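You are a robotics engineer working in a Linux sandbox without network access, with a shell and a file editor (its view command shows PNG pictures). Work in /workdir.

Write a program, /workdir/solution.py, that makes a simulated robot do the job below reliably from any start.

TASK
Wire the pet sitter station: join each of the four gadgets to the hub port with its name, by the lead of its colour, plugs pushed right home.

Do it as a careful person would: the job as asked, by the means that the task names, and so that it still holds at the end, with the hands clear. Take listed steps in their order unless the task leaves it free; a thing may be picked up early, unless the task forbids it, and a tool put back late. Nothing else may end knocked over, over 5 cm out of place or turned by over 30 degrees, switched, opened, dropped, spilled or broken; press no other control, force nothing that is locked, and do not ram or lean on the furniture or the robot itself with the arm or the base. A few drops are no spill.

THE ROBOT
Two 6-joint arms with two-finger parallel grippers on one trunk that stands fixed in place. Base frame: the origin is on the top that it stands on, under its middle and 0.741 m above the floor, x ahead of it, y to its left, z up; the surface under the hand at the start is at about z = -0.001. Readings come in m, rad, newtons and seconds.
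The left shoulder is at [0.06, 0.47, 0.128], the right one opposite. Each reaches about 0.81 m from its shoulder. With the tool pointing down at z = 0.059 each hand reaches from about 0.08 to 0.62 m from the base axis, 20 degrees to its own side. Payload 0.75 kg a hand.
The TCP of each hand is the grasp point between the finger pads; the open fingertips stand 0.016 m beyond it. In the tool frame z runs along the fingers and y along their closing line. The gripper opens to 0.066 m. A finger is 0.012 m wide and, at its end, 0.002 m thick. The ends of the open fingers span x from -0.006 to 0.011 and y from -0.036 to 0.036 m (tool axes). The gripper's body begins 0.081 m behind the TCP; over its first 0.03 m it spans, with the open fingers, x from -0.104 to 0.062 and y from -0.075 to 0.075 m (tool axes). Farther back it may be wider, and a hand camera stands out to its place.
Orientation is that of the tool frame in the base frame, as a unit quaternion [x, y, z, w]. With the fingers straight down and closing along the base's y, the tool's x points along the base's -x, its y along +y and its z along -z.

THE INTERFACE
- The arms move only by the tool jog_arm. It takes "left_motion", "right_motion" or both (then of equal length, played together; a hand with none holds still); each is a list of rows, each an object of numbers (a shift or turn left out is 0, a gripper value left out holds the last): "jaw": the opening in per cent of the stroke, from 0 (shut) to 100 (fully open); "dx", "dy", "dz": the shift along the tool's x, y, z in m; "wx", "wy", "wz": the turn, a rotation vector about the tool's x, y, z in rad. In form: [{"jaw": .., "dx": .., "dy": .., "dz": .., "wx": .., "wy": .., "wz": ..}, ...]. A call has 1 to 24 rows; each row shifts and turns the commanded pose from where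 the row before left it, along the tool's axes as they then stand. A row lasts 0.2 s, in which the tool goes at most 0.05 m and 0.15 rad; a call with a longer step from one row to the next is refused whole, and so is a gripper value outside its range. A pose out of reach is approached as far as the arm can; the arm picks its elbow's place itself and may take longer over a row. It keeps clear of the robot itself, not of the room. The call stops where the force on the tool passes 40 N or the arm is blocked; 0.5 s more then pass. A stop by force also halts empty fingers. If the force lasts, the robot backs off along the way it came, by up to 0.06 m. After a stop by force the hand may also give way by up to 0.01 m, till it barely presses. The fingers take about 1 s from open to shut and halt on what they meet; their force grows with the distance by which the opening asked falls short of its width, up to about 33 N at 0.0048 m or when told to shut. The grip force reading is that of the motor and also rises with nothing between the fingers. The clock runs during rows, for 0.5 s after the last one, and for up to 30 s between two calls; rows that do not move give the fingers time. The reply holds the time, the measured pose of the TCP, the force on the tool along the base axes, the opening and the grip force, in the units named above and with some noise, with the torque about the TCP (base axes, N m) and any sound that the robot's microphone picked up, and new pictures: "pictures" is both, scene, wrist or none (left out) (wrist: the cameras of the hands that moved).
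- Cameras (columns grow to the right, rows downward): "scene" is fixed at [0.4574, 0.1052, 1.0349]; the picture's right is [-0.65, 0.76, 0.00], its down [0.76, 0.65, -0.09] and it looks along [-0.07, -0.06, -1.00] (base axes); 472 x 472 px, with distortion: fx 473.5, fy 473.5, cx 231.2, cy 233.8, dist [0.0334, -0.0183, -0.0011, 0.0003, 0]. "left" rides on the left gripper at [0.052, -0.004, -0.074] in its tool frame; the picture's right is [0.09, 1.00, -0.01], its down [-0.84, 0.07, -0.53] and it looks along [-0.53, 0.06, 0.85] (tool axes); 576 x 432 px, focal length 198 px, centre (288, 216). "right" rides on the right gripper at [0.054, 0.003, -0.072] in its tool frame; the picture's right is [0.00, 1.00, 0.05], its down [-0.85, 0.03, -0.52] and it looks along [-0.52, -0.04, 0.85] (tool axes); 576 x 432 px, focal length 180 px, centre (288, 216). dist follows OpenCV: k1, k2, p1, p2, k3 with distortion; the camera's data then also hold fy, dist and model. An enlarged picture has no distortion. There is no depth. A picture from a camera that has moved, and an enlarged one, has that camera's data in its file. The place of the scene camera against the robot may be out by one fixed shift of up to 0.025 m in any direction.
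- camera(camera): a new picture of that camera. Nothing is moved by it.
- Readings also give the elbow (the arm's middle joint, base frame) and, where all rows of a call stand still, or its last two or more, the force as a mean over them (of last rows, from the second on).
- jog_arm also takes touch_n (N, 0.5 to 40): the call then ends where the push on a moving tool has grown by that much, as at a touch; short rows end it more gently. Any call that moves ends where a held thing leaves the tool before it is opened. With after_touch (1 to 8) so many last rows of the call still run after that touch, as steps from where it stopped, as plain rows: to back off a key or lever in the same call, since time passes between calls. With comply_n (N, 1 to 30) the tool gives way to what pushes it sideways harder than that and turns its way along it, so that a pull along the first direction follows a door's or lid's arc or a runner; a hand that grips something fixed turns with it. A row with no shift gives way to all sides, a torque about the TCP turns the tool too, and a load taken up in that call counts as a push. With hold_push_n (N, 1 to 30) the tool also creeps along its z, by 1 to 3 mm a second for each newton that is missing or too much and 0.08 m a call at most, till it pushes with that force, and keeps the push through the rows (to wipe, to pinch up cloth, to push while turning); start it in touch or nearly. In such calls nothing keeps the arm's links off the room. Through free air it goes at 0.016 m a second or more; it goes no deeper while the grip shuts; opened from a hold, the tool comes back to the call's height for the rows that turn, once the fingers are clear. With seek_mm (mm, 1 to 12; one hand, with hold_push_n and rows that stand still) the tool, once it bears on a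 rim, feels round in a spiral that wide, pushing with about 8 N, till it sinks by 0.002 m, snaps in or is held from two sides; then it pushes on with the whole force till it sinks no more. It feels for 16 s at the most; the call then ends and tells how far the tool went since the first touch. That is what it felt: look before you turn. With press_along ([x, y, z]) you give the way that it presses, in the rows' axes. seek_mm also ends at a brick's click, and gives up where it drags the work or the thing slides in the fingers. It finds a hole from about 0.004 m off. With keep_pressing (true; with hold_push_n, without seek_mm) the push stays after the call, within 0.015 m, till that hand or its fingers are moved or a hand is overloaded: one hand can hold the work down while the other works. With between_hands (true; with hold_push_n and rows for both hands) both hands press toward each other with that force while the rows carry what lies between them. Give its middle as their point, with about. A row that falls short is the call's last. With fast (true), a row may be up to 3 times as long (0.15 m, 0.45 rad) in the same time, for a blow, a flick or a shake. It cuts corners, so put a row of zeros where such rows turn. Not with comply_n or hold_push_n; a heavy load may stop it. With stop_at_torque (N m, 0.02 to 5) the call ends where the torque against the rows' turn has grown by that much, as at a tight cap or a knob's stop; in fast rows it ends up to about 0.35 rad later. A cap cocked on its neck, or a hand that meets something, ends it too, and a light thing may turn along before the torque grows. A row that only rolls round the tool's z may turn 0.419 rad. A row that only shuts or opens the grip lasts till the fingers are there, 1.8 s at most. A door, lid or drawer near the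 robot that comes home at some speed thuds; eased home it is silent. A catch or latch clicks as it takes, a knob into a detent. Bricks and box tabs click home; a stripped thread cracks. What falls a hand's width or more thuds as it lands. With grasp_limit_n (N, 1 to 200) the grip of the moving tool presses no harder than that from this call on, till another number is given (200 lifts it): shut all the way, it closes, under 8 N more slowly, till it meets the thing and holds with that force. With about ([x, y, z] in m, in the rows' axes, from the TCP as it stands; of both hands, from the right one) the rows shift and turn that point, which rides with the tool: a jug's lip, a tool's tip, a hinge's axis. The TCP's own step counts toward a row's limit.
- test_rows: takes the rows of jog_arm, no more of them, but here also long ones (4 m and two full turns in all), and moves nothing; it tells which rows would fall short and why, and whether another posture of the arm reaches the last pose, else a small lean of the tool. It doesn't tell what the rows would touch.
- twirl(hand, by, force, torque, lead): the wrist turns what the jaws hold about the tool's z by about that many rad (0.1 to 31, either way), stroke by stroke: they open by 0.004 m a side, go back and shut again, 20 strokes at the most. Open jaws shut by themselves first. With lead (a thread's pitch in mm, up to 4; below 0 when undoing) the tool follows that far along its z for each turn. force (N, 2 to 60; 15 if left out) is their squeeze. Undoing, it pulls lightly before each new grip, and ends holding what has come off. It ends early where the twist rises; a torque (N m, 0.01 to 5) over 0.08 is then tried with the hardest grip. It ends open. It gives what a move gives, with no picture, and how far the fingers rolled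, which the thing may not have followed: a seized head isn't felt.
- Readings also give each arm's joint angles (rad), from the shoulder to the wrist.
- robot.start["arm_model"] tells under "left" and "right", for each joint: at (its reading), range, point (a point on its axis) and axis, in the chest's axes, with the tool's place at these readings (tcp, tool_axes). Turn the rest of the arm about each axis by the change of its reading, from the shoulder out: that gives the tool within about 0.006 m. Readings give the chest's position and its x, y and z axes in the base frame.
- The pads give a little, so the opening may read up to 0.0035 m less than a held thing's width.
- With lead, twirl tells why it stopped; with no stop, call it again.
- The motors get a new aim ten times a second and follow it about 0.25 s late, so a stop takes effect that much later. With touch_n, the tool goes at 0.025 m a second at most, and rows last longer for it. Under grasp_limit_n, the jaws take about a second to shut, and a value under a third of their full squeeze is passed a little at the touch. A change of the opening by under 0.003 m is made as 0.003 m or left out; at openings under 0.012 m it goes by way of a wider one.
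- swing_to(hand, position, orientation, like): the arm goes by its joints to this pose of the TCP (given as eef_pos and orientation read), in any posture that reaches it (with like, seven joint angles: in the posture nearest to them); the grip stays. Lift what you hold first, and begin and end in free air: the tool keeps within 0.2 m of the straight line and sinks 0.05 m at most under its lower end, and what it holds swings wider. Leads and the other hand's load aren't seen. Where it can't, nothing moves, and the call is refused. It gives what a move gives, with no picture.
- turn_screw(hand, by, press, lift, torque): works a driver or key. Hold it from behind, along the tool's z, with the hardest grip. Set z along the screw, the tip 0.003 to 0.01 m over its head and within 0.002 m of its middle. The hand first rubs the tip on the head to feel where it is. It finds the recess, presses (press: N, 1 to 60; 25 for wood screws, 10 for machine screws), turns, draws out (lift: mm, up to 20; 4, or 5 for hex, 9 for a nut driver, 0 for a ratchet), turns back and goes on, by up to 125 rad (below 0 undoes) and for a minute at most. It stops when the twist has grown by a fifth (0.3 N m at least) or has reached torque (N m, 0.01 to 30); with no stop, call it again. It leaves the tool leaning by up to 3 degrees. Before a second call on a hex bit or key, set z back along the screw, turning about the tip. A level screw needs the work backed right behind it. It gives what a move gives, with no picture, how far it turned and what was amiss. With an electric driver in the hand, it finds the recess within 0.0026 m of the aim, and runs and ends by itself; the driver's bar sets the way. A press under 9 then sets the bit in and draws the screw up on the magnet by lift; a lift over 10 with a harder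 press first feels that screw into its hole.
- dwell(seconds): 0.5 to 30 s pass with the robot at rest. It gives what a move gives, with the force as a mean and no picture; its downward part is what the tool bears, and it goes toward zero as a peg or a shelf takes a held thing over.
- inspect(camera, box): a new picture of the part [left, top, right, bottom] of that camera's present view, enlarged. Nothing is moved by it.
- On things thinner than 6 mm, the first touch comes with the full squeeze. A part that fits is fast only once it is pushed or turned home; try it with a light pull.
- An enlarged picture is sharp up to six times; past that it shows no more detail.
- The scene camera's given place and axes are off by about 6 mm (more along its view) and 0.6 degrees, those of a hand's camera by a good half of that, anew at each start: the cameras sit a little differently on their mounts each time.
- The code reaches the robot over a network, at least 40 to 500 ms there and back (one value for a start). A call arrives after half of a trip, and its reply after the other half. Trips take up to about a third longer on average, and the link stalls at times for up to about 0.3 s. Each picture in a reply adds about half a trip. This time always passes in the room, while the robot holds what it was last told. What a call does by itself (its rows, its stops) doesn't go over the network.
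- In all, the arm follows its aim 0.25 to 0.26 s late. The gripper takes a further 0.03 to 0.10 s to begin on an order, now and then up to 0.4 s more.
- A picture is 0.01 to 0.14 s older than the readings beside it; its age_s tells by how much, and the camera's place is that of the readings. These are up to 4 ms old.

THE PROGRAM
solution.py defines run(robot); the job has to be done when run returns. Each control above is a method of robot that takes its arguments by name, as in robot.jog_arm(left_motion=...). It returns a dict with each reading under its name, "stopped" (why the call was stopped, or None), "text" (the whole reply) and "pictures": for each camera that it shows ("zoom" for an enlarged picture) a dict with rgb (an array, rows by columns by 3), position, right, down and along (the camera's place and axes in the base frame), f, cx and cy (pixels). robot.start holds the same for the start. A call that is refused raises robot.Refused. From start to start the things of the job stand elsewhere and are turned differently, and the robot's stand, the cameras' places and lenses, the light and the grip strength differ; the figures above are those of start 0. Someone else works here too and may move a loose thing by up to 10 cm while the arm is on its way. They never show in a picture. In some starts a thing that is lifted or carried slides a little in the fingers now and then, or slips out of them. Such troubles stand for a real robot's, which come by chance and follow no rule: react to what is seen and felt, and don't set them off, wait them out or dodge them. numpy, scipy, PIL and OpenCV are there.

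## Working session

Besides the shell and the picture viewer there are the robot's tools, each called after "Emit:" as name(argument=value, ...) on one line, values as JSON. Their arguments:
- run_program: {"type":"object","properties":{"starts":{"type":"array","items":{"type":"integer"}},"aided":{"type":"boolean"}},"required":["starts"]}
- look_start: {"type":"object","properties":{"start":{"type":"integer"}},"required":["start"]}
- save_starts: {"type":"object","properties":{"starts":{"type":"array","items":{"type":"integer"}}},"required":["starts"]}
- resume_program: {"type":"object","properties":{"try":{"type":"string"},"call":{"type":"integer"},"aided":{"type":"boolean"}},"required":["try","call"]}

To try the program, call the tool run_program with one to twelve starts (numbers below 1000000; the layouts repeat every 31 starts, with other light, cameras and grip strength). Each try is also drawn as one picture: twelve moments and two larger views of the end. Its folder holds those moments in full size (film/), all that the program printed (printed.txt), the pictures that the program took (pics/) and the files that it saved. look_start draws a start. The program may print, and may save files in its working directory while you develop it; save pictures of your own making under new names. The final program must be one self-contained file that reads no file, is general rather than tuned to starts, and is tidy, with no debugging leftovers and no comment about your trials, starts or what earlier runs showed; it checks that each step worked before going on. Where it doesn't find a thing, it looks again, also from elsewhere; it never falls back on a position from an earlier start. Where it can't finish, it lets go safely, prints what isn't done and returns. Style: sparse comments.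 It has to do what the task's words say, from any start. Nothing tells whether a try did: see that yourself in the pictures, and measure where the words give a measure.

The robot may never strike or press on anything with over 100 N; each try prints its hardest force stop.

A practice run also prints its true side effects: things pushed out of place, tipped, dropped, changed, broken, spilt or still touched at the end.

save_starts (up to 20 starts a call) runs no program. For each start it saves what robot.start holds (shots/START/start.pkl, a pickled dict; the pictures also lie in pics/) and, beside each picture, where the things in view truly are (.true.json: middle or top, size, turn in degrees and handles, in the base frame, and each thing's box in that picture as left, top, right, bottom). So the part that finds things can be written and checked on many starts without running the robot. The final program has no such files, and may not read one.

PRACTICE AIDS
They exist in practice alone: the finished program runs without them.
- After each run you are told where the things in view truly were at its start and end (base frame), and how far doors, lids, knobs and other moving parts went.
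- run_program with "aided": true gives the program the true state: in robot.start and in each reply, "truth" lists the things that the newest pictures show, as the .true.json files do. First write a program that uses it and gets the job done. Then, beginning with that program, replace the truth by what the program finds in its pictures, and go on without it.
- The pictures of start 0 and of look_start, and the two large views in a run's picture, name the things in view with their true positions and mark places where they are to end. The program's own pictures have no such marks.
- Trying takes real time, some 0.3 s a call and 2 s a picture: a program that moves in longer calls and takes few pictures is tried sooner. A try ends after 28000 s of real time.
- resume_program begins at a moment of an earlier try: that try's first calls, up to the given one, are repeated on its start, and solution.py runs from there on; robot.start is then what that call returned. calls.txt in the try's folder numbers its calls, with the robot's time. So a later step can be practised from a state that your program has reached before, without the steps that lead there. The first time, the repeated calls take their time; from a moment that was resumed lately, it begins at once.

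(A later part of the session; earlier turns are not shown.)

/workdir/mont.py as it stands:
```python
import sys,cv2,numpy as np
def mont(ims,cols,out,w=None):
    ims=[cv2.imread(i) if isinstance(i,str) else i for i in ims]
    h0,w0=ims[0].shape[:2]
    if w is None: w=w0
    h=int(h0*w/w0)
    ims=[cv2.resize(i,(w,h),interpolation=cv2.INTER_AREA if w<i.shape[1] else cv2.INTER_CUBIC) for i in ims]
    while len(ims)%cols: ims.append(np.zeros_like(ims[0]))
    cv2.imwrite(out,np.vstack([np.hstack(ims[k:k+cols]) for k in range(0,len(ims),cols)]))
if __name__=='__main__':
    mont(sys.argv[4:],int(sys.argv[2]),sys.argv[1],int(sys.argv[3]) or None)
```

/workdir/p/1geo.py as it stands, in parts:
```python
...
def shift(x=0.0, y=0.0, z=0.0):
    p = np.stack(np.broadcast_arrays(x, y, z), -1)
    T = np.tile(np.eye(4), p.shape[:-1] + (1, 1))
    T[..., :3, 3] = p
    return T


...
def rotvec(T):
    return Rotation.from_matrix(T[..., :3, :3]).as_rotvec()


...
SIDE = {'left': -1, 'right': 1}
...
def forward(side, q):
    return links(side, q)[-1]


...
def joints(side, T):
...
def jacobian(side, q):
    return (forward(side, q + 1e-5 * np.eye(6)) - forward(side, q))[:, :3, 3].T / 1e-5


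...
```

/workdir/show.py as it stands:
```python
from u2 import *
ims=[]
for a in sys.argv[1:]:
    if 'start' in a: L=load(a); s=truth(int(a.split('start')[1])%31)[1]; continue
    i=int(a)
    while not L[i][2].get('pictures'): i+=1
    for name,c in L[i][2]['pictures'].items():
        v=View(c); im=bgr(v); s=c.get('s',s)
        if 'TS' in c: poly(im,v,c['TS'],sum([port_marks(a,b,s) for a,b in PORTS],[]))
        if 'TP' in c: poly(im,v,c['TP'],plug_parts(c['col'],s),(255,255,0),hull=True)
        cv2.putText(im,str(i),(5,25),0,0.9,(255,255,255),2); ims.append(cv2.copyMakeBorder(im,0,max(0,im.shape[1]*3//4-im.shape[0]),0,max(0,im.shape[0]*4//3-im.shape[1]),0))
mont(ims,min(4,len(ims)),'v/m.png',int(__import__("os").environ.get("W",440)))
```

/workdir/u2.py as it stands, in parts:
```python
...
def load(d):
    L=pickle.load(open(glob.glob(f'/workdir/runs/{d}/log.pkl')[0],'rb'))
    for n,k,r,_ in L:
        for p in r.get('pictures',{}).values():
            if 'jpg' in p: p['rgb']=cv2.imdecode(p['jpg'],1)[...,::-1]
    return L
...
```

View /workdir/runs/019_start21/film.png

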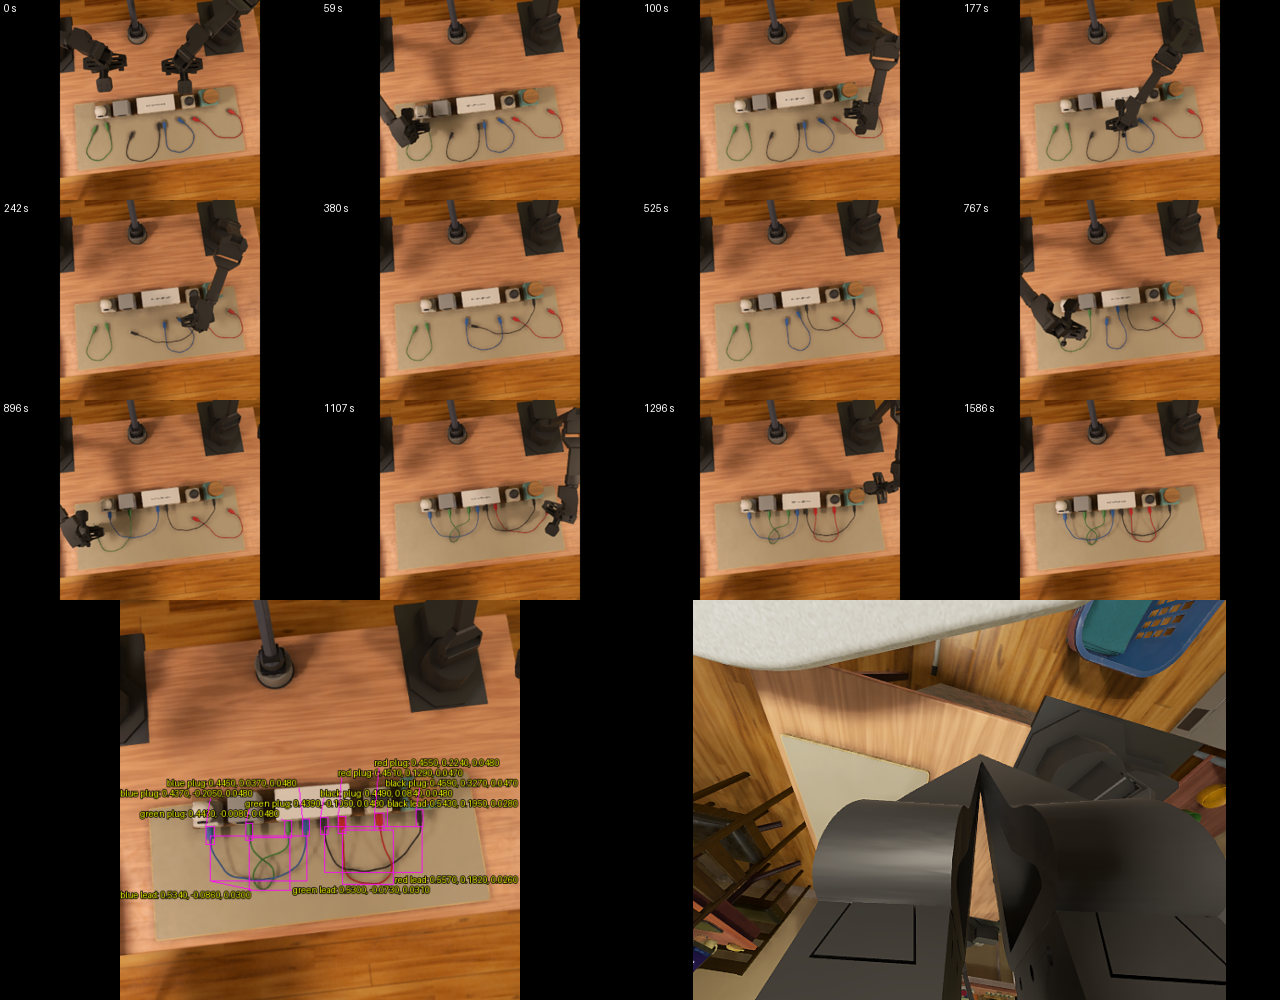

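```bash
cd /workdir && python3 show.py 019_start19 547 548 550 560 504 495 497 508 && python3 - <<'E'
from u2 import *
L=load('019_start19')
for i in list(range(256,261))+list(range(305,310)):
    n,k,r,h=L[i]
    if 'right_eef_pos' in r: print(i,n,(forward(1,h['right']['aim'])[:3,3]-r['right_eef_pos'])*1000,r['right_wrist_force'],r['stopped'])
E
```

```text
256 jog_arm [-5.778 28.994 11.018] [-2.4, -10.8, 0.5] None
257 jog_arm [-11.504  40.373  12.981] [-3.0, -13.6, 0.1] None
258 jog_arm [-18.517  51.73   15.085] [1.7, -17.6, 0.0] None
259 jog_arm [-26.248  62.368  17.515] [-0.3, -1.1, -0.9] stopped in row 4 (right hand): the arm was blocked (hand on something outside); the commanded pose is now the measured one
260 jog_arm [ 0.  -0.  -0.1] [0.8, 0.3, -0.1] None
305 jog_arm [-10.252  40.369  13.217] [-2.7, -14.2, 0.0] None
306 jog_arm [-16.763  52.027  15.534] [0.0, -17.5, 0.2] None
307 jog_arm [-23.348  63.108  18.588] [1.5, -22.0, -0.3] None
308 jog_arm [4.061 0.958 9.71 ] [-1.3, 0.3, 0.3] stopped in row 1 (right hand): the arm was blocked (hand on something outside); the commanded pose is now the measured one
309 jog_arm [0. 0. 0.] [1.4, 0.8, 0.8] None
```

View /workdir/v/m.png

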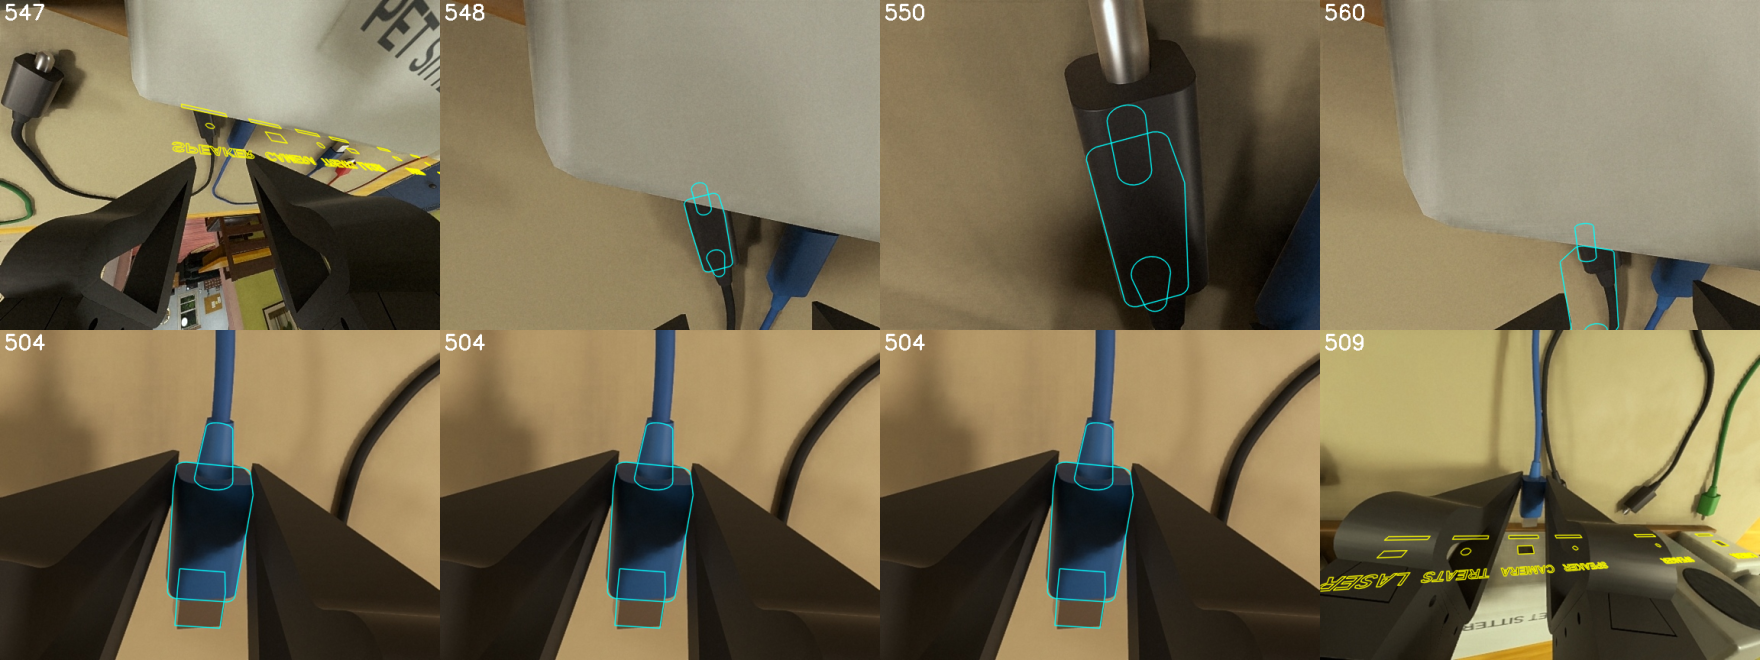

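```bash
cd /workdir && cat > a21.py <<'E'
from u2 import *
def rd(r,n):
    T=shift(*r[n+'_eef_pos']); T[:3,:3]=Rotation.from_quat(r[n+'_orientation']).as_matrix(); return T
rows=[]
for d in sorted(glob.glob('runs/01[1269]_start*')):
    try: L=pickle.load(open(d+'/log.pkl','rb'))
    except Exception as e: continue
    for i in range(2,len(L)):
        n,k,r,h=L[i]
        if n!='jog_arm': continue
        nm=[x for x in SIDE if x+'_motion' in k][0]
        if r['stopped']:
            j=i-1
            while L[j][0]!='jog_arm': j-=1
            for tag,aim in (('prev',L[j][3][nm]['aim']),('new',h[nm]['aim'])):
                T=rd(L[j][2],nm); A=forward(SIDE[nm],aim)
                print(d[5:],i,tag,'pos %.0f rot %.3f'%(norm((A-T)[:3,3])*1000,norm(rotvec(A@inv(T)))),(aim-joints(SIDE[nm],T)).round(3),r['stopped'][:60])
        else:
            T=rd(r,nm); A=forward(SIDE[nm],h[nm]['aim']); rows.append(np.r_[norm((A-T)[:3,3]),norm(rotvec(A@inv(T))),abs(h[nm]['aim']-joints(SIDE[nm],T))])
rows=np.array(rows); print(np.sort(rows,0)[-12:])
E
python3 a21.py
```

```text
011_start10 266 prev pos 80 rot 0.127 [ 0.129 -0.022 -0.006  0.069  0.014  0.011] stopped in row 4 (left hand): the arm was blocked; the comma
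011_start10 266 new pos 87 rot 0.140 [ 0.14  -0.022 -0.003  0.074  0.023  0.011] stopped in row 4 (left hand): the arm was blocked; the comma
011_start16 129 prev pos 78 rot 0.133 [ 0.127 -0.003  0.008  0.07   0.019 -0.003] stopped in row 3 (right hand): the arm was blocked; the comm
011_start16 129 new pos 85 rot 0.145 [ 0.14  -0.002  0.009  0.076  0.021 -0.003] stopped in row 3 (right hand): the arm was blocked; the comm
011_start25 262 prev pos 80 rot 0.136 [ 0.125 -0.024  0.015  0.074  0.013 -0.004] stopped in row 3 (left hand): the arm was blocked; the comma
011_start25 262 new pos 88 rot 0.148 [ 0.136 -0.025  0.015  0.08   0.015 -0.004] stopped in row 3 (left hand): the arm was blocked; the comma
011_start4 129 prev pos 74 rot 0.126 [ 0.118 -0.001  0.009  0.065  0.027 -0.001] stopped in row 5 (right hand): the arm was blocked; the comm
011_start4 129 new pos 80 rot 0.132 [ 0.127 -0.004  0.005  0.07   0.02  -0.001] stopped in row 5 (right hand): the arm was blocked; the comm
016_start16 68 prev pos 74 rot 0.126 [ 0.119 -0.029  0.008  0.064  0.024 -0.002] stopped in row 4 (right hand): the arm was blocked; the comm
016_start16 68 new pos 87 rot 0.149 [ 0.141 -0.029  0.009  0.076  0.028 -0.002] stopped in row 4 (right hand): the arm was blocked; the comm
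016_start16 198 prev pos 67 rot 0.118 [ 0.108 -0.016 -0.004  0.043  0.017 -0.003] stopped in row 4 (right hand): the arm was blocked; the comm
016_start16 198 new pos 88 rot 0.155 [ 0.14  -0.02  -0.004  0.06   0.025 -0.003] stopped in row 4 (right hand): the arm was blocked; the comm
016_start16 201 prev pos 26 rot 0.061 [-0.038 -0.01  -0.021  0.001 -0.014 -0.01 ] stopped in row 6 (right hand): the held thing left the tool;
016_start16 201 new pos 54 rot 0.149 [-0.041  0.104 -0.194 -0.134  0.06   0.072] stopped in row 6 (right hand): the held thing left the tool;
016_start16 302 prev pos 81 rot 0.142 [ 0.122 -0.022 -0.003  0.044  0.031 -0.008] stopped in row 3 (right hand): the arm was blocked; the comm
016_start16 302 new pos 99 rot 0.169 [ 0.148 -0.024 -0.005  0.059  0.026 -0.008] stopped in row 3 (right hand): the arm was blocked; the comm
016_start16 305 prev pos 24 rot 0.055 [-0.034 -0.011 -0.008 -0.001 -0.021 -0.003] stopped in row 9 (right hand): the held thing left the tool;
016_start16 305 new pos 71 rot 0.404 [-0.095  0.03  -0.034 -0.079  0.029  0.317] stopped in row 9 (right hand): the held thing left the tool;
016_start16 370 prev pos 65 rot 0.134 [ 0.12  -0.013  0.019  0.064  0.05  -0.003] stopped in row 4 (left hand): the arm was blocked; the comma
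016_start16 370 new pos 72 rot 0.149 [ 0.133 -0.013  0.021  0.072  0.055 -0.003] stopped in row 4 (left hand): the arm was blocked; the comma
016_start16 373 prev pos 22 rot 0.065 [-0.032  0.001 -0.025 -0.01  -0.031 -0.   ] stopped in row 11 (left hand): the held thing left the tool;
016_start16 373 new pos 69 rot 0.095 [-0.096  0.106 -0.141 -0.031 -0.042 -0.06 ] stopped in row 11 (left hand): the held thing left the tool;
016_start4 192 prev pos 79 rot 0.157 [ 0.13  -0.019  0.023  0.054  0.039 -0.007] stopped in row 1 (right hand): the arm was blocked; the comm
016_start4 192 new pos 93 rot 0.191 [ 0.154 -0.011  0.031  0.062  0.049 -0.007] stopped in row 1 (right hand): the arm was blocked; the comm
019_start19 259 prev pos 57 rot 0.091 [ 0.106 -0.018 -0.013  0.045 -0.001  0.007] stopped in row 4 (right hand): the arm was blocked (hand on 
019_start19 259 new pos 70 rot 0.092 [ 0.135 -0.025 -0.008  0.045 -0.01   0.035] stopped in row 4 (right hand): the arm was blocked (hand on 
019_start19 275 prev pos 56 rot 0.090 [ 0.106 -0.014 -0.016  0.043 -0.001  0.008] stopped in row 4 (right hand): the arm was blocked (hand on 
019_start19 275 new pos 69 rot 0.090 [ 0.135 -0.02  -0.013  0.043 -0.01   0.036] stopped in row 4 (right hand): the arm was blocked (hand on 
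019_start19 308 prev pos 70 rot 0.115 [ 0.13  -0.021 -0.02   0.054  0.003  0.007] stopped in row 1 (right hand): the arm was blocked (hand on 
019_start19 308 new pos 11 rot 0.026 [ 0.    -0.017 -0.009  0.     0.     0.   ] stopped in row 1 (right hand): the arm was blocked (hand on 
019_start19 356 prev pos 57 rot 0.093 [ 0.106 -0.014 -0.02   0.042  0.002  0.007] stopped in row 4 (right hand): the arm was blocked (hand on 
019_start19 356 new pos 69 rot 0.093 [ 0.135 -0.019 -0.018  0.041 -0.006  0.035] stopped in row 4 (right hand): the arm was blocked (hand on 
019_start19 404 prev pos 57 rot 0.094 [ 0.105 -0.013 -0.019  0.046  0.002  0.004] stopped in row 4 (right hand): the arm was blocked (hand on 
019_start19 404 new pos 69 rot 0.094 [ 0.134 -0.019 -0.015  0.045 -0.007  0.032] stopped in row 4 (right hand): the arm was blocked (hand on 
[[0.344 1.369 0.643 0.413 0.325 0.138 0.477 2.039]
 [0.346 1.373 0.649 0.413 0.327 0.14  0.494 2.048]
 [0.352 1.374 0.698 0.417 0.328 0.142 0.501 2.05 ]
 [0.354 1.401 0.704 0.425 0.33  0.154 0.506 2.052]
 [0.36  1.414 0.712 0.43  0.334 0.157 0.541 2.085]
 [0.362 1.44  0.712 0.433 0.339 0.186 0.544 2.137]
 [0.369 1.493 0.714 0.44  0.344 0.192 0.546 2.14 ]
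 [0.374 1.557 0.718 0.449 0.354 0.244 0.555 2.146]
 [0.374 1.569 0.729 0.455 0.36  0.292 0.575 2.153]
 [0.376 1.667 0.735 0.468 0.36  0.315 0.576 2.192]
 [0.384 1.672 0.739 0.471 0.362 0.332 0.585 2.295]
 [0.42  1.683 0.756 0.477 0.517 0.341 0.674 2.297]]
```

```bash
cd /workdir && cat > a21.py <<'E'
from u2 import *
def rd(r,n):
    T=shift(*r[n+'_eef_pos']); T[:3,:3]=Rotation.from_quat(r[n+'_orientation']).as_matrix(); return T
rows=[]
for d in sorted(glob.glob('runs/01[16789]_start*')):
    try: L=pickle.load(open(d+'/log.pkl','rb'))
    except Exception as e: continue
    for i in range(2,len(L)):
        n,k,r,h=L[i]
        if n!='jog_arm': continue
        nm=[x for x in SIDE if x+'_motion' in k][0]
        if not r['stopped'] and len(k[nm+'_motion'])<24 and 'hold_push_n' not in k:
            T=rd(r,nm); A=forward(SIDE[nm],h[nm]['aim']); q=joints(SIDE[nm],T); F=np.array(r.get(nm+'_mean force',r[nm+'_wrist_force']))
            tau=jacobian(SIDE[nm],q).T@F; tau[0]+=SIDE[nm]*r[nm+'_torque'][2]
            rows.append(np.r_[int(d[5:8]),int(d.split('start')[1]),i,norm((A-T)[:3,3]),h[nm]['aim']-q,norm(F),tau[0]])
rows=np.array(rows); print(rows[np.argsort(abs(rows[:,4]))][-22:]); print(rows[np.argsort(rows[:,3])][-8:])
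E
python3 a21.py
```

```text
[[ 16.     16.    300.      0.081   0.122  -0.022  -0.003   0.044   0.031  -0.008  21.808  -9.233]
 [ 11.     25.    260.      0.08    0.125  -0.024   0.015   0.074   0.013  -0.004  21.038  -9.424]
 [ 11.     16.    127.      0.078   0.127  -0.003   0.008   0.07    0.019  -0.003  19.296  -9.309]
 [ 19.     19.    227.      0.069   0.128  -0.015  -0.028   0.055   0.004   0.008  22.345  -9.115]
 [ 11.     10.    264.      0.08    0.129  -0.022  -0.006   0.069   0.014   0.011  19.85   -9.1  ]
 [ 19.     19.    195.      0.069   0.129  -0.015  -0.02    0.056   0.005   0.002  21.997  -9.256]
 [ 19.     19.    436.      0.07    0.129  -0.018  -0.025   0.055   0.006   0.007  21.705  -8.994]
 [ 19.      2.     33.      0.065   0.129  -0.007   0.016   0.06    0.004   0.015  25.67   -9.157]
 [ 19.     19.    324.      0.07    0.129  -0.02   -0.021   0.055   0.003   0.004  21.945  -9.208]
 [ 19.     19.    211.      0.069   0.129  -0.014  -0.023   0.054   0.004   0.01   22.203  -9.195]
 [ 19.     19.    307.      0.07    0.13   -0.021  -0.02    0.054   0.003   0.007  21.615  -9.171]
 [ 19.     19.    420.      0.069   0.13   -0.014  -0.023   0.053   0.001   0.01   22.226  -9.061]
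 [ 16.      4.    190.      0.079   0.13   -0.019   0.023   0.054   0.039  -0.007  20.851  -8.923]
 [ 16.      4.    403.      0.076   0.13   -0.011   0.008   0.047   0.037  -0.003  22.109  -9.223]
 [ 19.     19.    291.      0.069   0.13   -0.015  -0.021   0.054   0.002   0.009  22.117  -8.892]
 [ 19.     19.    340.      0.069   0.13   -0.014  -0.026   0.051   0.005   0.011  22.411  -9.267]
 [ 19.     19.    372.      0.069   0.13   -0.016  -0.021   0.052   0.002   0.008  21.631  -9.172]
 [ 19.     19.    388.      0.07    0.131  -0.015  -0.025   0.051   0.006   0.007  21.884  -9.095]
 [ 19.     19.    243.      0.07    0.131  -0.018  -0.017   0.053   0.003   0.007  21.565  -9.272]
 [ 19.     19.    452.      0.07    0.131  -0.022  -0.012   0.053   0.001   0.011  21.242  -9.448]
 [ 17.     16.     36.      0.082   0.136  -0.015   0.009   0.074   0.023   0.003  26.57  -11.556]
 [ 17.     16.     40.      0.093   0.153  -0.014   0.009   0.084   0.028   0.002   3.844  -1.906]]
[[ 16.      4.    190.      0.079   0.13   -0.019   0.023   0.054   0.039  -0.007  20.851  -8.923]
 [ 11.     10.    264.      0.08    0.129  -0.022  -0.006   0.069   0.014   0.011  19.85   -9.1  ]
 [ 11.     16.    142.      0.08    0.079   0.026   0.203  -0.029  -0.125  -0.007   4.37    0.229]
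 [ 11.     25.    260.      0.08    0.125  -0.024   0.015   0.074   0.013  -0.004  21.038  -9.424]
 [ 16.     16.    300.      0.081   0.122  -0.022  -0.003   0.044   0.031  -0.008  21.808  -9.233]
 [ 17.     16.     36.      0.082   0.136  -0.015   0.009   0.074   0.023   0.003  26.57  -11.556]
 [ 11.      4.    142.      0.091   0.082   0.06    0.142  -0.015  -0.126  -0.012   2.524   0.93 ]
 [ 17.     16.     40.      0.093   0.153  -0.014   0.009   0.084   0.028   0.002   3.844  -1.906]]
```

```bash
cd /workdir && cat >> a21.py <<'E'
print()
for lo in np.arange(0.03,0.14,0.01):
    m=(rows[:,4]>lo)&(rows[:,4]<=lo+0.01)&(rows[:,-2]>5)
    print('%.2f n%d err %.3f tau %.2f sd %.2f ratio %.1f'%(lo,m.sum(),rows[m,4].mean(),rows[m,-1].mean(),rows[m,-1].std(),rows[m,-1].mean()/rows[m,4].mean()))
E
python3 a21.py | tail -12; ./lg 019_start* | grep -E " push|##" | cut -c1-170
```

```text
0.03 n106 err 0.035 tau -2.38 sd 0.43 ratio -68.9
0.04 n83 err 0.045 tau -3.20 sd 0.40 ratio -71.2
0.05 n95 err 0.056 tau -3.98 sd 0.45 ratio -71.6
0.06 n49 err 0.064 tau -4.64 sd 0.37 ratio -72.2
0.07 n43 err 0.074 tau -5.47 sd 0.55 ratio -73.4
0.08 n38 err 0.084 tau -6.07 sd 0.64 ratio -72.5
0.09 n24 err 0.095 tau -7.00 sd 0.52 ratio -73.5
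0.10 n36 err 0.105 tau -6.85 sd 2.42 ratio -65.3
0.11 n10 err 0.117 tau -8.62 sd 0.52 ratio -74.0
0.12 n18 err 0.126 tau -9.09 sd 0.20 ratio -71.9
0.13 n7 err 0.131 tau -9.53 sd 0.84 ratio -72.6
0.14 n0 err nan tau nan sd nan ratio nan
## 019_start0
63 push -2.2,-0.4,0.3 4:-2.6 7:-2.9 10:-7.7 13:-10.2* True
184 push -0.9,0.6,-0.4 4:-1.2 7:-1.9 10:-4.8 13:-6.2 16:-8.8 19:-11.6* True
247 push -1.5,0.3,-0.4 4:-1.6 7:-5.4 10:-7.8 13:-11.9* True
346 push -1.3,0.1,0.8 4:-1.4 7:-3.2 10:-9.3 13:-13.9* True
408 push -1.6,-0.2,-1.1 4:-2.2 7:-5.8 10:-7.8 13:-8.6 16:-9.3 19:-12.7* True
469 push -1.6,-0.0,-0.2 4:-3.2 7:-7.8 10:-13.3* True
524 push -0.9,0.9,-0.0 4:-1.6 7:-3.2 10:-8.7* True
609 push -1.1,0.5,-0.1 4:-1.9 7:-2.7 10:-4.3 13:-8.8* True
## 019_start16
88 push -1.4,-0.8,0.8 4:-1.8 7:-2.6 10:-5.5 13:-9.6* True
216 push -2.2,-1.0,-0.5 4:-3.3 7:-2.8 10:-3.0 13:-3.1 False
251 push -1.1,-0.4,-1.1 4:-1.3 7:-1.6 10:-3.0 13:-5.7 16:-9.3* True
342 push -1.3,0.3,0.0 4:-2.5 7:-4.8 10:-7.5 13:-11.4* True
391 push -1.9,-0.1,0.0 4:-4.5 7:-6.8 10:-13.2* True
453 push -2.2,-0.5,-0.3 4:-3.2 7:-6.0 10:-8.3 13:-10.4 16:-12.4* True
509 push -2.0,-0.3,-0.0 4:-4.3 7:-7.9 10:-13.0* True
570 push 0.1,1.5,-0.0 4:0.1 7:0.1 10:-2.7 13:-4.8 16:-8.2* True
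651 push -0.9,0.2,-0.3 4:-1.4 7:-2.5 10:-3.7 13:-8.4* True
## 019_start19
## 019_start2
136 push -0.5,1.0,0.1 4:-0.7 7:-1.0 10:-3.8 13:-4.7 16:-8.9* True
293 push -4.2,0.0,-0.4 4:-4.4 7:-6.1 10:-8.9 13:-10.6 16:-8.4* True
364 push -1.0,0.3,-1.1 4:-2.2 7:-5.5 10:-9.3 13:-11.7* True
414 push -2.3,-0.4,-0.1 4:-4.6 7:-7.8 10:-13.4* True
475 push -2.3,0.0,-0.4 4:-2.5 7:-3.8 10:-7.9 13:-12.3* True
555 push -1.3,-0.6,0.3 4:-3.2 7:-6.0 10:-12.0* True
611 push -0.4,0.9,0.1 4:-0.5 7:-1.8 10:-4.5 13:-8.4* True
706 push -0.7,1.1,0.6 4:-0.8 7:-2.5 10:-4.8 13:-8.6* True
## 019_start21
154 push -1.7,0.7,-0.4 4:-2.8 7:-4.2 10:-6.4 13:-10.9* True
262 push -1.2,1.3,0.6 4:-3.6 7:-4.8 10:-10.5* True
329 push -1.8,0.1,-0.3 4:-2.5 7:-5.7 10:-8.5 13:-12.7* True
385 push -3.0,-0.4,-0.2 4:-4.2 7:-5.3 10:-10.6 13:-14.5* True
448 push -1.1,0.3,-1.2 4:-1.1 7:-1.2 10:-1.7 13:-2.4 16:-11.0* True
501 push -0.9,0.0,0.2 4:-1.3 7:-6.8 10:-14.4* True
563 push -0.1,1.8,0.6 4:-1.8 7:-2.9 10:-6.7 13:-9.1* True
648 push -1.0,0.6,-0.0 4:-1.6 7:-2.6 10:-4.2 13:-9.0* True
## 019_start25
71 push -1.2,0.7,-0.8 4:-2.2 7:-3.6 10:-5.4 13:-6.9 16:-11.8* True
163 push -2.0,-0.6,-0.1 4:-2.2 7:-3.0 10:-5.3 13:-5.9 16:-6.9 19:-12.1* True
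215 push -1.3,0.3,0.1 4:-3.9 7:-5.4 10:-12.4* True
273 push -1.9,-0.3,0.1 4:-3.0 7:-5.7 10:-9.3 13:-12.9* True
327 push -2.5,-0.2,-0.4 4:-4.0 7:-6.3 10:-12.6* True
422 push 1.9,-1.0,1.7 4:-0.5 7:-3.0 10:-4.7 13:-5.0 16:-11.9* True
480 push -1.0,0.5,-0.1 4:-1.7 7:-2.8 10:-8.7* True
563 push -0.9,0.6,-0.1 4:-1.4 7:-2.1 10:-4.9 13:-5.3 16:-8.6* True
## 019_start27
249 push -0.8,0.2,-0.1 4:-1.1 7:-1.8 10:-3.0 13:-3.6 16:-4.7 19:-8.7* True
491 push 0.1,1.0,-0.6 4:-0.6 7:-1.9 10:-4.7 13:-9.2* True
580 push 3.1,-2.6,-10.9 4:2.3 False
608 push 3.5,-3.3,-12.1 4:2.6 False
635 push 2.5,-2.8,-12.3 4:1.8 False
664 push 3.4,-3.7,-13.4 4:2.8 False
732 push -1.6,-0.4,-0.3 4:-3.9 7:-5.7 10:-6.9 13:-10.7* True
824 push -2.2,-0.1,0.0 4:-3.4 7:-7.7 10:-13.1* True
1153 push -2.0,0.2,-0.1 4:-3.2 7:-3.3 10:-7.6 13:-9.3 16:-13.2* True
1288 push -0.2,-0.6,-0.1 4:-3.0 7:-5.1 10:-9.8 13:-12.2* True
1348 push -0.1,0.1,0.1 4:-0.9 7:-1.4 10:-2.7 13:-7.8* True
1432 push -0.4,1.1,-0.2 4:-0.5 7:-1.8 10:-3.5 13:-4.6 16:-8.5* True
## 019_start4
67 push -2.0,0.1,0.5 4:-3.2 7:-4.2 10:-10.1* True
175 push -1.5,1.6,1.1 4:-1.6 7:-2.5 10:-6.3 13:-11.7* True
228 push -1.3,0.1,-0.2 4:-2.5 7:-4.9 10:-7.4 13:-11.7* True
285 push -0.9,-0.3,0.9 4:-3.0 7:-5.8 10:-8.3 13:-11.7* True
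341 push -2.5,0.0,-0.2 4:-3.1 7:-6.2 10:-7.7 13:-11.9* True
397 push -1.5,-0.4,-0.0 4:-3.4 7:-4.8 10:-9.3 13:-12.9* True
465 push -0.7,0.8,-0.0 4:-1.0 7:-2.1 10:-4.5 13:-8.5* True
544 push -0.7,0.5,-0.1 4:-1.5 7:-1.8 10:-5.2 13:-8.2* True/workdir/a21.py:20: RuntimeWarning: Mean of empty slice.
  print('%.2f n%d err %.3f tau %.2f sd %.2f ratio %.1f'%(lo,m.sum(),rows[m,4].mean(),rows[m,-1].mean(),rows[m,-1].std(),rows[m,-1].mean()/rows[m,4].mean()))
numpy/_core/_methods.py:144: RuntimeWarning: invalid value encountered in scalar divide
  ret = ret.dtype.type(ret / rcount)
numpy/_core/_methods.py:222: RuntimeWarning: Degrees of freedom <= 0 for slice
  ret = _var(a, axis=axis, dtype=dtype, out=out, ddof=ddof,
numpy/_core/_methods.py:180: RuntimeWarning: invalid value encountered in divide
  arrmean = um.true_divide(arrmean, div, out=arrmean,
numpy/_core/_methods.py:214: RuntimeWarning: invalid value encountered in scalar divide
  ret = ret.dtype.type(ret / rcount)
```

```bash
cd /workdir && ./lg 019_start27 | grep -v -E "shove|laid" | cut -c1-110
```

```text
## 019_start27
11 bearings right [-9.1 6.2 -1] [-1.7 -1.7 1.4]
17 bearings left [-13.5 7 -1.5] [0.3 -1.7 -2.5]
71 == blue3 (122,209,-35) Lr-4/>(90,110,40)
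74 face 0.00 [0 0 0 0 0 -0]
84 held 0.92 [1 0 -2 -5 -7 -1] in 0/33 w-1.3 up0?[-1 1 1]
99 == blue0 (103,18,-15) Lr24x-10/>(55,46,-80)
102 face 0.00 [0 0 0 0 0 -0]
116 held 0.75 [0 0 -2 10 -5 -1] in 26/26 w-0.7 up6?[2 0 3]
131 == red5 (122,235,38) L-4/>(70,160,40)
143 held 0.95 [-1 0 0 -1 -1 0] in 0/34 w-1.3 up4[0 0 0]
157 == black7 (133,-66,59) Rr32/>(70,-66,80)
173 held 0.83 [-1 0 0 0 -1 -0] in -20/31 w-1.3 up3[0 0 1]
188 == black7 (63,-65,70) L-36z10/
206 held 0.69 [2 0 -2 -3 0 1] in 0/31 w-1.3 up0[0 -3 3]
235 line2 0.90 [3.6 0.2 0.1 0.2 0.2 -0.2] 524
249 push -0.8,0.2,-0.1 4:-1.1 7:-1.8 10:-3.0 13:-3.6 16:-4.7 19:-8.7* True
261 == blue0 (87,143,-19) L-4/x-18>(30,-37,20)
274 held 0.82 [-1 0 0 1 1 -0] in 0/33 w-1.3 up6[-1 3 0]
280 face 0.27 [0 0 0 0 0 -0]
290 == blue0 (37,-42,30) Rr8/>(70,-205,0)
293 face 0.50 [0 0 0 0 0 0]
308 in 26/26 w-15.9 up-1?[3 2 5]
310 !! no clean grip on the blue plug
316 == blue0 (37,-42,31) Rr8/>(70,-205,0)
319 face 0.49 [0 0 0 0 0 0]
333 held 0.72 [2 0 -6 2 7 0] in 26/26 w-1.3 up-1?[2 0 -2]
339 face 0.00 [0 0 0 0 0 -0]
348 == blue3 (101,158,-51) Lr-4/x-18>(30,-33,20)
351 face 0.48 [0 0 0 0 0 0]
364 held 0.94 [2 0 -3 -1 -9 -1] in -32/33 w-1.3 up10?[1 1 1]
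370 face 0.50 [0 0 0 0 0 0]
380 == black4 (88,-62,61) Rr28/>(55,9,80)
393 held 0.85 [1 0 0 2 -1 1] in 0/31 w-1.3 up0[-1 -1 1]
408 == blue3 (11,17,50) L-32/z10>(55,-69,80)
424 held 0.90 [-2 0 0 -1 -1 0] in 26/26 w-1.3 up1[3 0 0]
429 face 0.51 [0 0 0 0 0 0]
439 == black4 (46,10,50) L-20z10/x-25
445 plug 0.66 [-2 1 0 2 2 -1]
457 held 0.96 [1 0 -2 -1 -3 1] in -32/25 w-1.1 up-1[-1 1 3]
481 line2 0.83 [2.3 -0.2 -0.4 -25.1 0.4 0.2] 584
491 push 0.1,1.0,-0.6 4:-0.6 7:-1.9 10:-4.7 13:-9.2* True
504 == blue3 (56,-73,89) Rr12/>(55,-85,0)
521 held 0.75 [2 0 -1 -1 -2 -0] in -20/33 w-1.3 up0[-3 -3 1]
525 face 0.00 [0 0 0 0 0 -0]
535 == blue3 (60,-77,-41) R8/x1
550 held 0.92 [0 0 1 0 -4 -1] in 38/26 w-0.7 up2[-1 0 1]
576 line1 0.99 [3.5 0.1 -0.5 4.6 -3.9 -0.4] 601
580 push 3.1,-2.6,-10.9 4:2.3 False
604 line3 0.93 [4.1 -0.3 -7.2 4.8 -6.3 -0.2] 600
608 push 3.5,-3.3,-12.1 4:2.6 False
631 line3 0.95 [3 0.9 0 3.2 -2.3 -0.2] 599
635 push 2.5,-2.8,-12.3 4:1.8 False
660 line3 0.97 [4.2 -0.6 -11.2 5.5 -7.8 -0.3] 597
664 push 3.4,-3.7,-13.4 4:2.8 False
666 !! the blue plug does not go in
685 == blue3 (34,-21,-34) R12z10/
702 held 0.91 [-3 0 0 1 -1 -0] in 26/26 w-1.3 up0[1 0 0]
722 line0 0.83 [2.6 0.3 0.2 0.3 1.5 -0.2] 581
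732 push -1.6,-0.4,-0.3 4:-3.9 7:-5.7 10:-6.9 13:-10.7* True
744 == green1 (130,-214,21) Rr12/>(70,-226,-40)
747 face 0.00 [0 0 0 0 0 0]
758 held 0.93 [1 0 0 2 -3 -0] in 16/26 w-1.1 up1?[0 1 -0]
763 face 0.00 [0 0 0 0 0 0]
773 == green1 (64,-231,-7) R-12/x5
791 held 0.85 [-2 0 0 -1 0 -1] in 26/26 w-1.3 up2[-1 0 3]
816 line1 0.90 [2.2 0.6 0.1 5.4 -0.1 -0.2] 583
824 push -2.2,-0.1,0.0 4:-3.4 7:-7.7 10:-13.1* True
837 == blue0 (115,-194,96) Rr-4x-10/>(55,-229,0)
854 held 0.92 [0 0 -3 8 -6 1] in -20/33 w-1.3 up-1[-11 -5 3]
859 face 0.00 [0 0 0 0 0 -0]
868 == blue0 (62,-245,48) Rr-4/>(55,-277,0)
871 face 0.51 [0 0 0 0 0 0]
887 held 0.93 [0 0 -2 8 -7 0] in 26/26 w-1.3 up0?[1 2 0]
891 face 0.00 [0 0 0 0 0 -0]
900 == blue0 (65,-289,49) Rr-4/>(55,-224,0)
914 held 0.89 [1 0 -5 -5 0 -1] in 26/26 w-1.3 up10[1 -1 1]
918 face 0.00 [0 0 0 0 0 0]
927 == blue0 (53,-228,26) Rr-8/>(42,-253,0)
943 held 0.98 [3 0 -1 6 -9 2] in 26/26 w-1.3 up1[-1 1 -1]
956 == blue0 (48,-261,36) Rr-12/>(42,-284,0)
973 held 0.97 [0 0 -4 0 -6 -0] in 26/26 w-1.3 up1[1 0 4]
986 == blue0 (50,-294,48) Rr-8/>(42,-236,0)
1005 held 0.86 [2 0 -5 -3 6 -0] in 26/26 w+0.3 up9[0 1 -3]
1018 == blue0 (40,-241,27) Rr-12/>(42,-265,0)
1021 face 0.48 [0 0 0 0 0 -0]
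1032 held 1.00 [0 0 -3 -1 -5 -0] in 26/26 w-1.3 up2?[0 1 1]
1045 == blue0 (47,-273,39) Rr-8/>(42,-296,0)
1060 held 1.00 [2 0 0 -4 -11 -1] in 26/26 w-0.9 up3[-1 -1 -1]
1069 SOUND thud
1073 == blue0 (57,-276,44) Rr-4/>(55,-212,0)
1088 held 0.90 [1 0 -3 8 -7 1] in 26/26 w-1.3 up1[0 1 -0]
1092 face 0.00 [0 0 0 0 0 0]
1101 == blue0 (49,-213,16) R-8z-10/x-2
1118 held 0.92 [-4 0 1 1 -2 -1] in 26/26 w-1.3 up2[1 -1 -1]
1141 line1 0.85 [2.4 0.4 -0.2 -1.8 0.1 -0.2] 552
1153 push -2.0,0.2,-0.1 4:-3.2 7:-3.3 10:-7.6 13:-9.3 16:-13.2* True
1165 == green2 (107,-356,16) Rr4/>(42,-356,0)
1168 face 0.00 [0 0 0 0 0 -0]
1169 plug 0.93 [3 -5 -6 0 -11 2]
1183 held 0.94 [-6 0 1 1 -2 -0] in 26/26 w-1.3 up-4?[0 -3 8]
1188 face 0.00 [0 0 0 0 0 -0]
1197 == green2 (34,-351,0) R0z-10/x5
1200 face 0.00 [0 0 0 0 0 -0]
1209 held 0.82 [-4 0 2 1 -8 -1] in 0/31 w-1.1 up0?[1 0 -1]
1209 !! the green plug sits askew in the fingers
1215 face 0.62 [0 0 0 0 0 -0]
1224 == green2 (109,-266,-15) R0/x5
1241 held 0.95 [0 0 -1 2 -5 -0] in 26/26 w-1.3 up5[0 1 4]
1278 line3 0.86 [4.3 -0.4 0.2 5.1 -0.5 -0.2] 600
1288 push -0.2,-0.6,-0.1 4:-3.0 7:-5.1 10:-9.8 13:-12.2* True
1301 == red5 (101,97,58) L-4/x-1
1315 held 0.93 [1 0 0 -1 0 0] in 0/34 w-1.3 up3[-2 -3 1]
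1338 line1 0.89 [3 -0.4 0.2 -1.5 0.6 0.2] 581
1348 push -0.1,0.1,0.1 4:-0.9 7:-1.4 10:-2.7 13:-7.8* True
1361 == red6 (85,388,-57) Lr-4/>(55,154,-20)
1364 face 0.18 [0 0 0 0 0 0]
1373 held 0.91 [0 0 -1 -3 -6 -1] in 0/34 w-1.3 up-2?[2 0 -0]
1380 face 0.44 [0 0 0 0 0 0]
1389 == red6 (51,154,-3) L-8/
1403 held 0.87 [-1 0 0 -1 -4 -0] in 0/34 w-1.3 up4[1 0 0]
1420 line0 0.88 [3.4 -0.2 -0.5 0.2 0.6 0] 536
1432 push -0.4,1.1,-0.2 4:-0.5 7:-1.8 10:-3.5 13:-4.6 16:-8.5* True
```

```bash
cd /workdir && cat > sv.py <<'E'
# sv.py RUN [first last step]: montage of survey pictures
from u2 import *
fs=sorted(glob.glob(f'runs/{sys.argv[1]}/survey*.jpg'))
a=[int(x) for x in sys.argv[2:]]
if a: fs=fs[slice(*a)]
mont([cv2.imread(f)[:330,:] for f in fs],3,'v/m.png',int(__import__("os").environ.get("W",600))); print(len(fs))
E
ls runs/019_start27/survey* | wc -l; python3 sv.py 019_start27 3 24
```

```text
36
21
```

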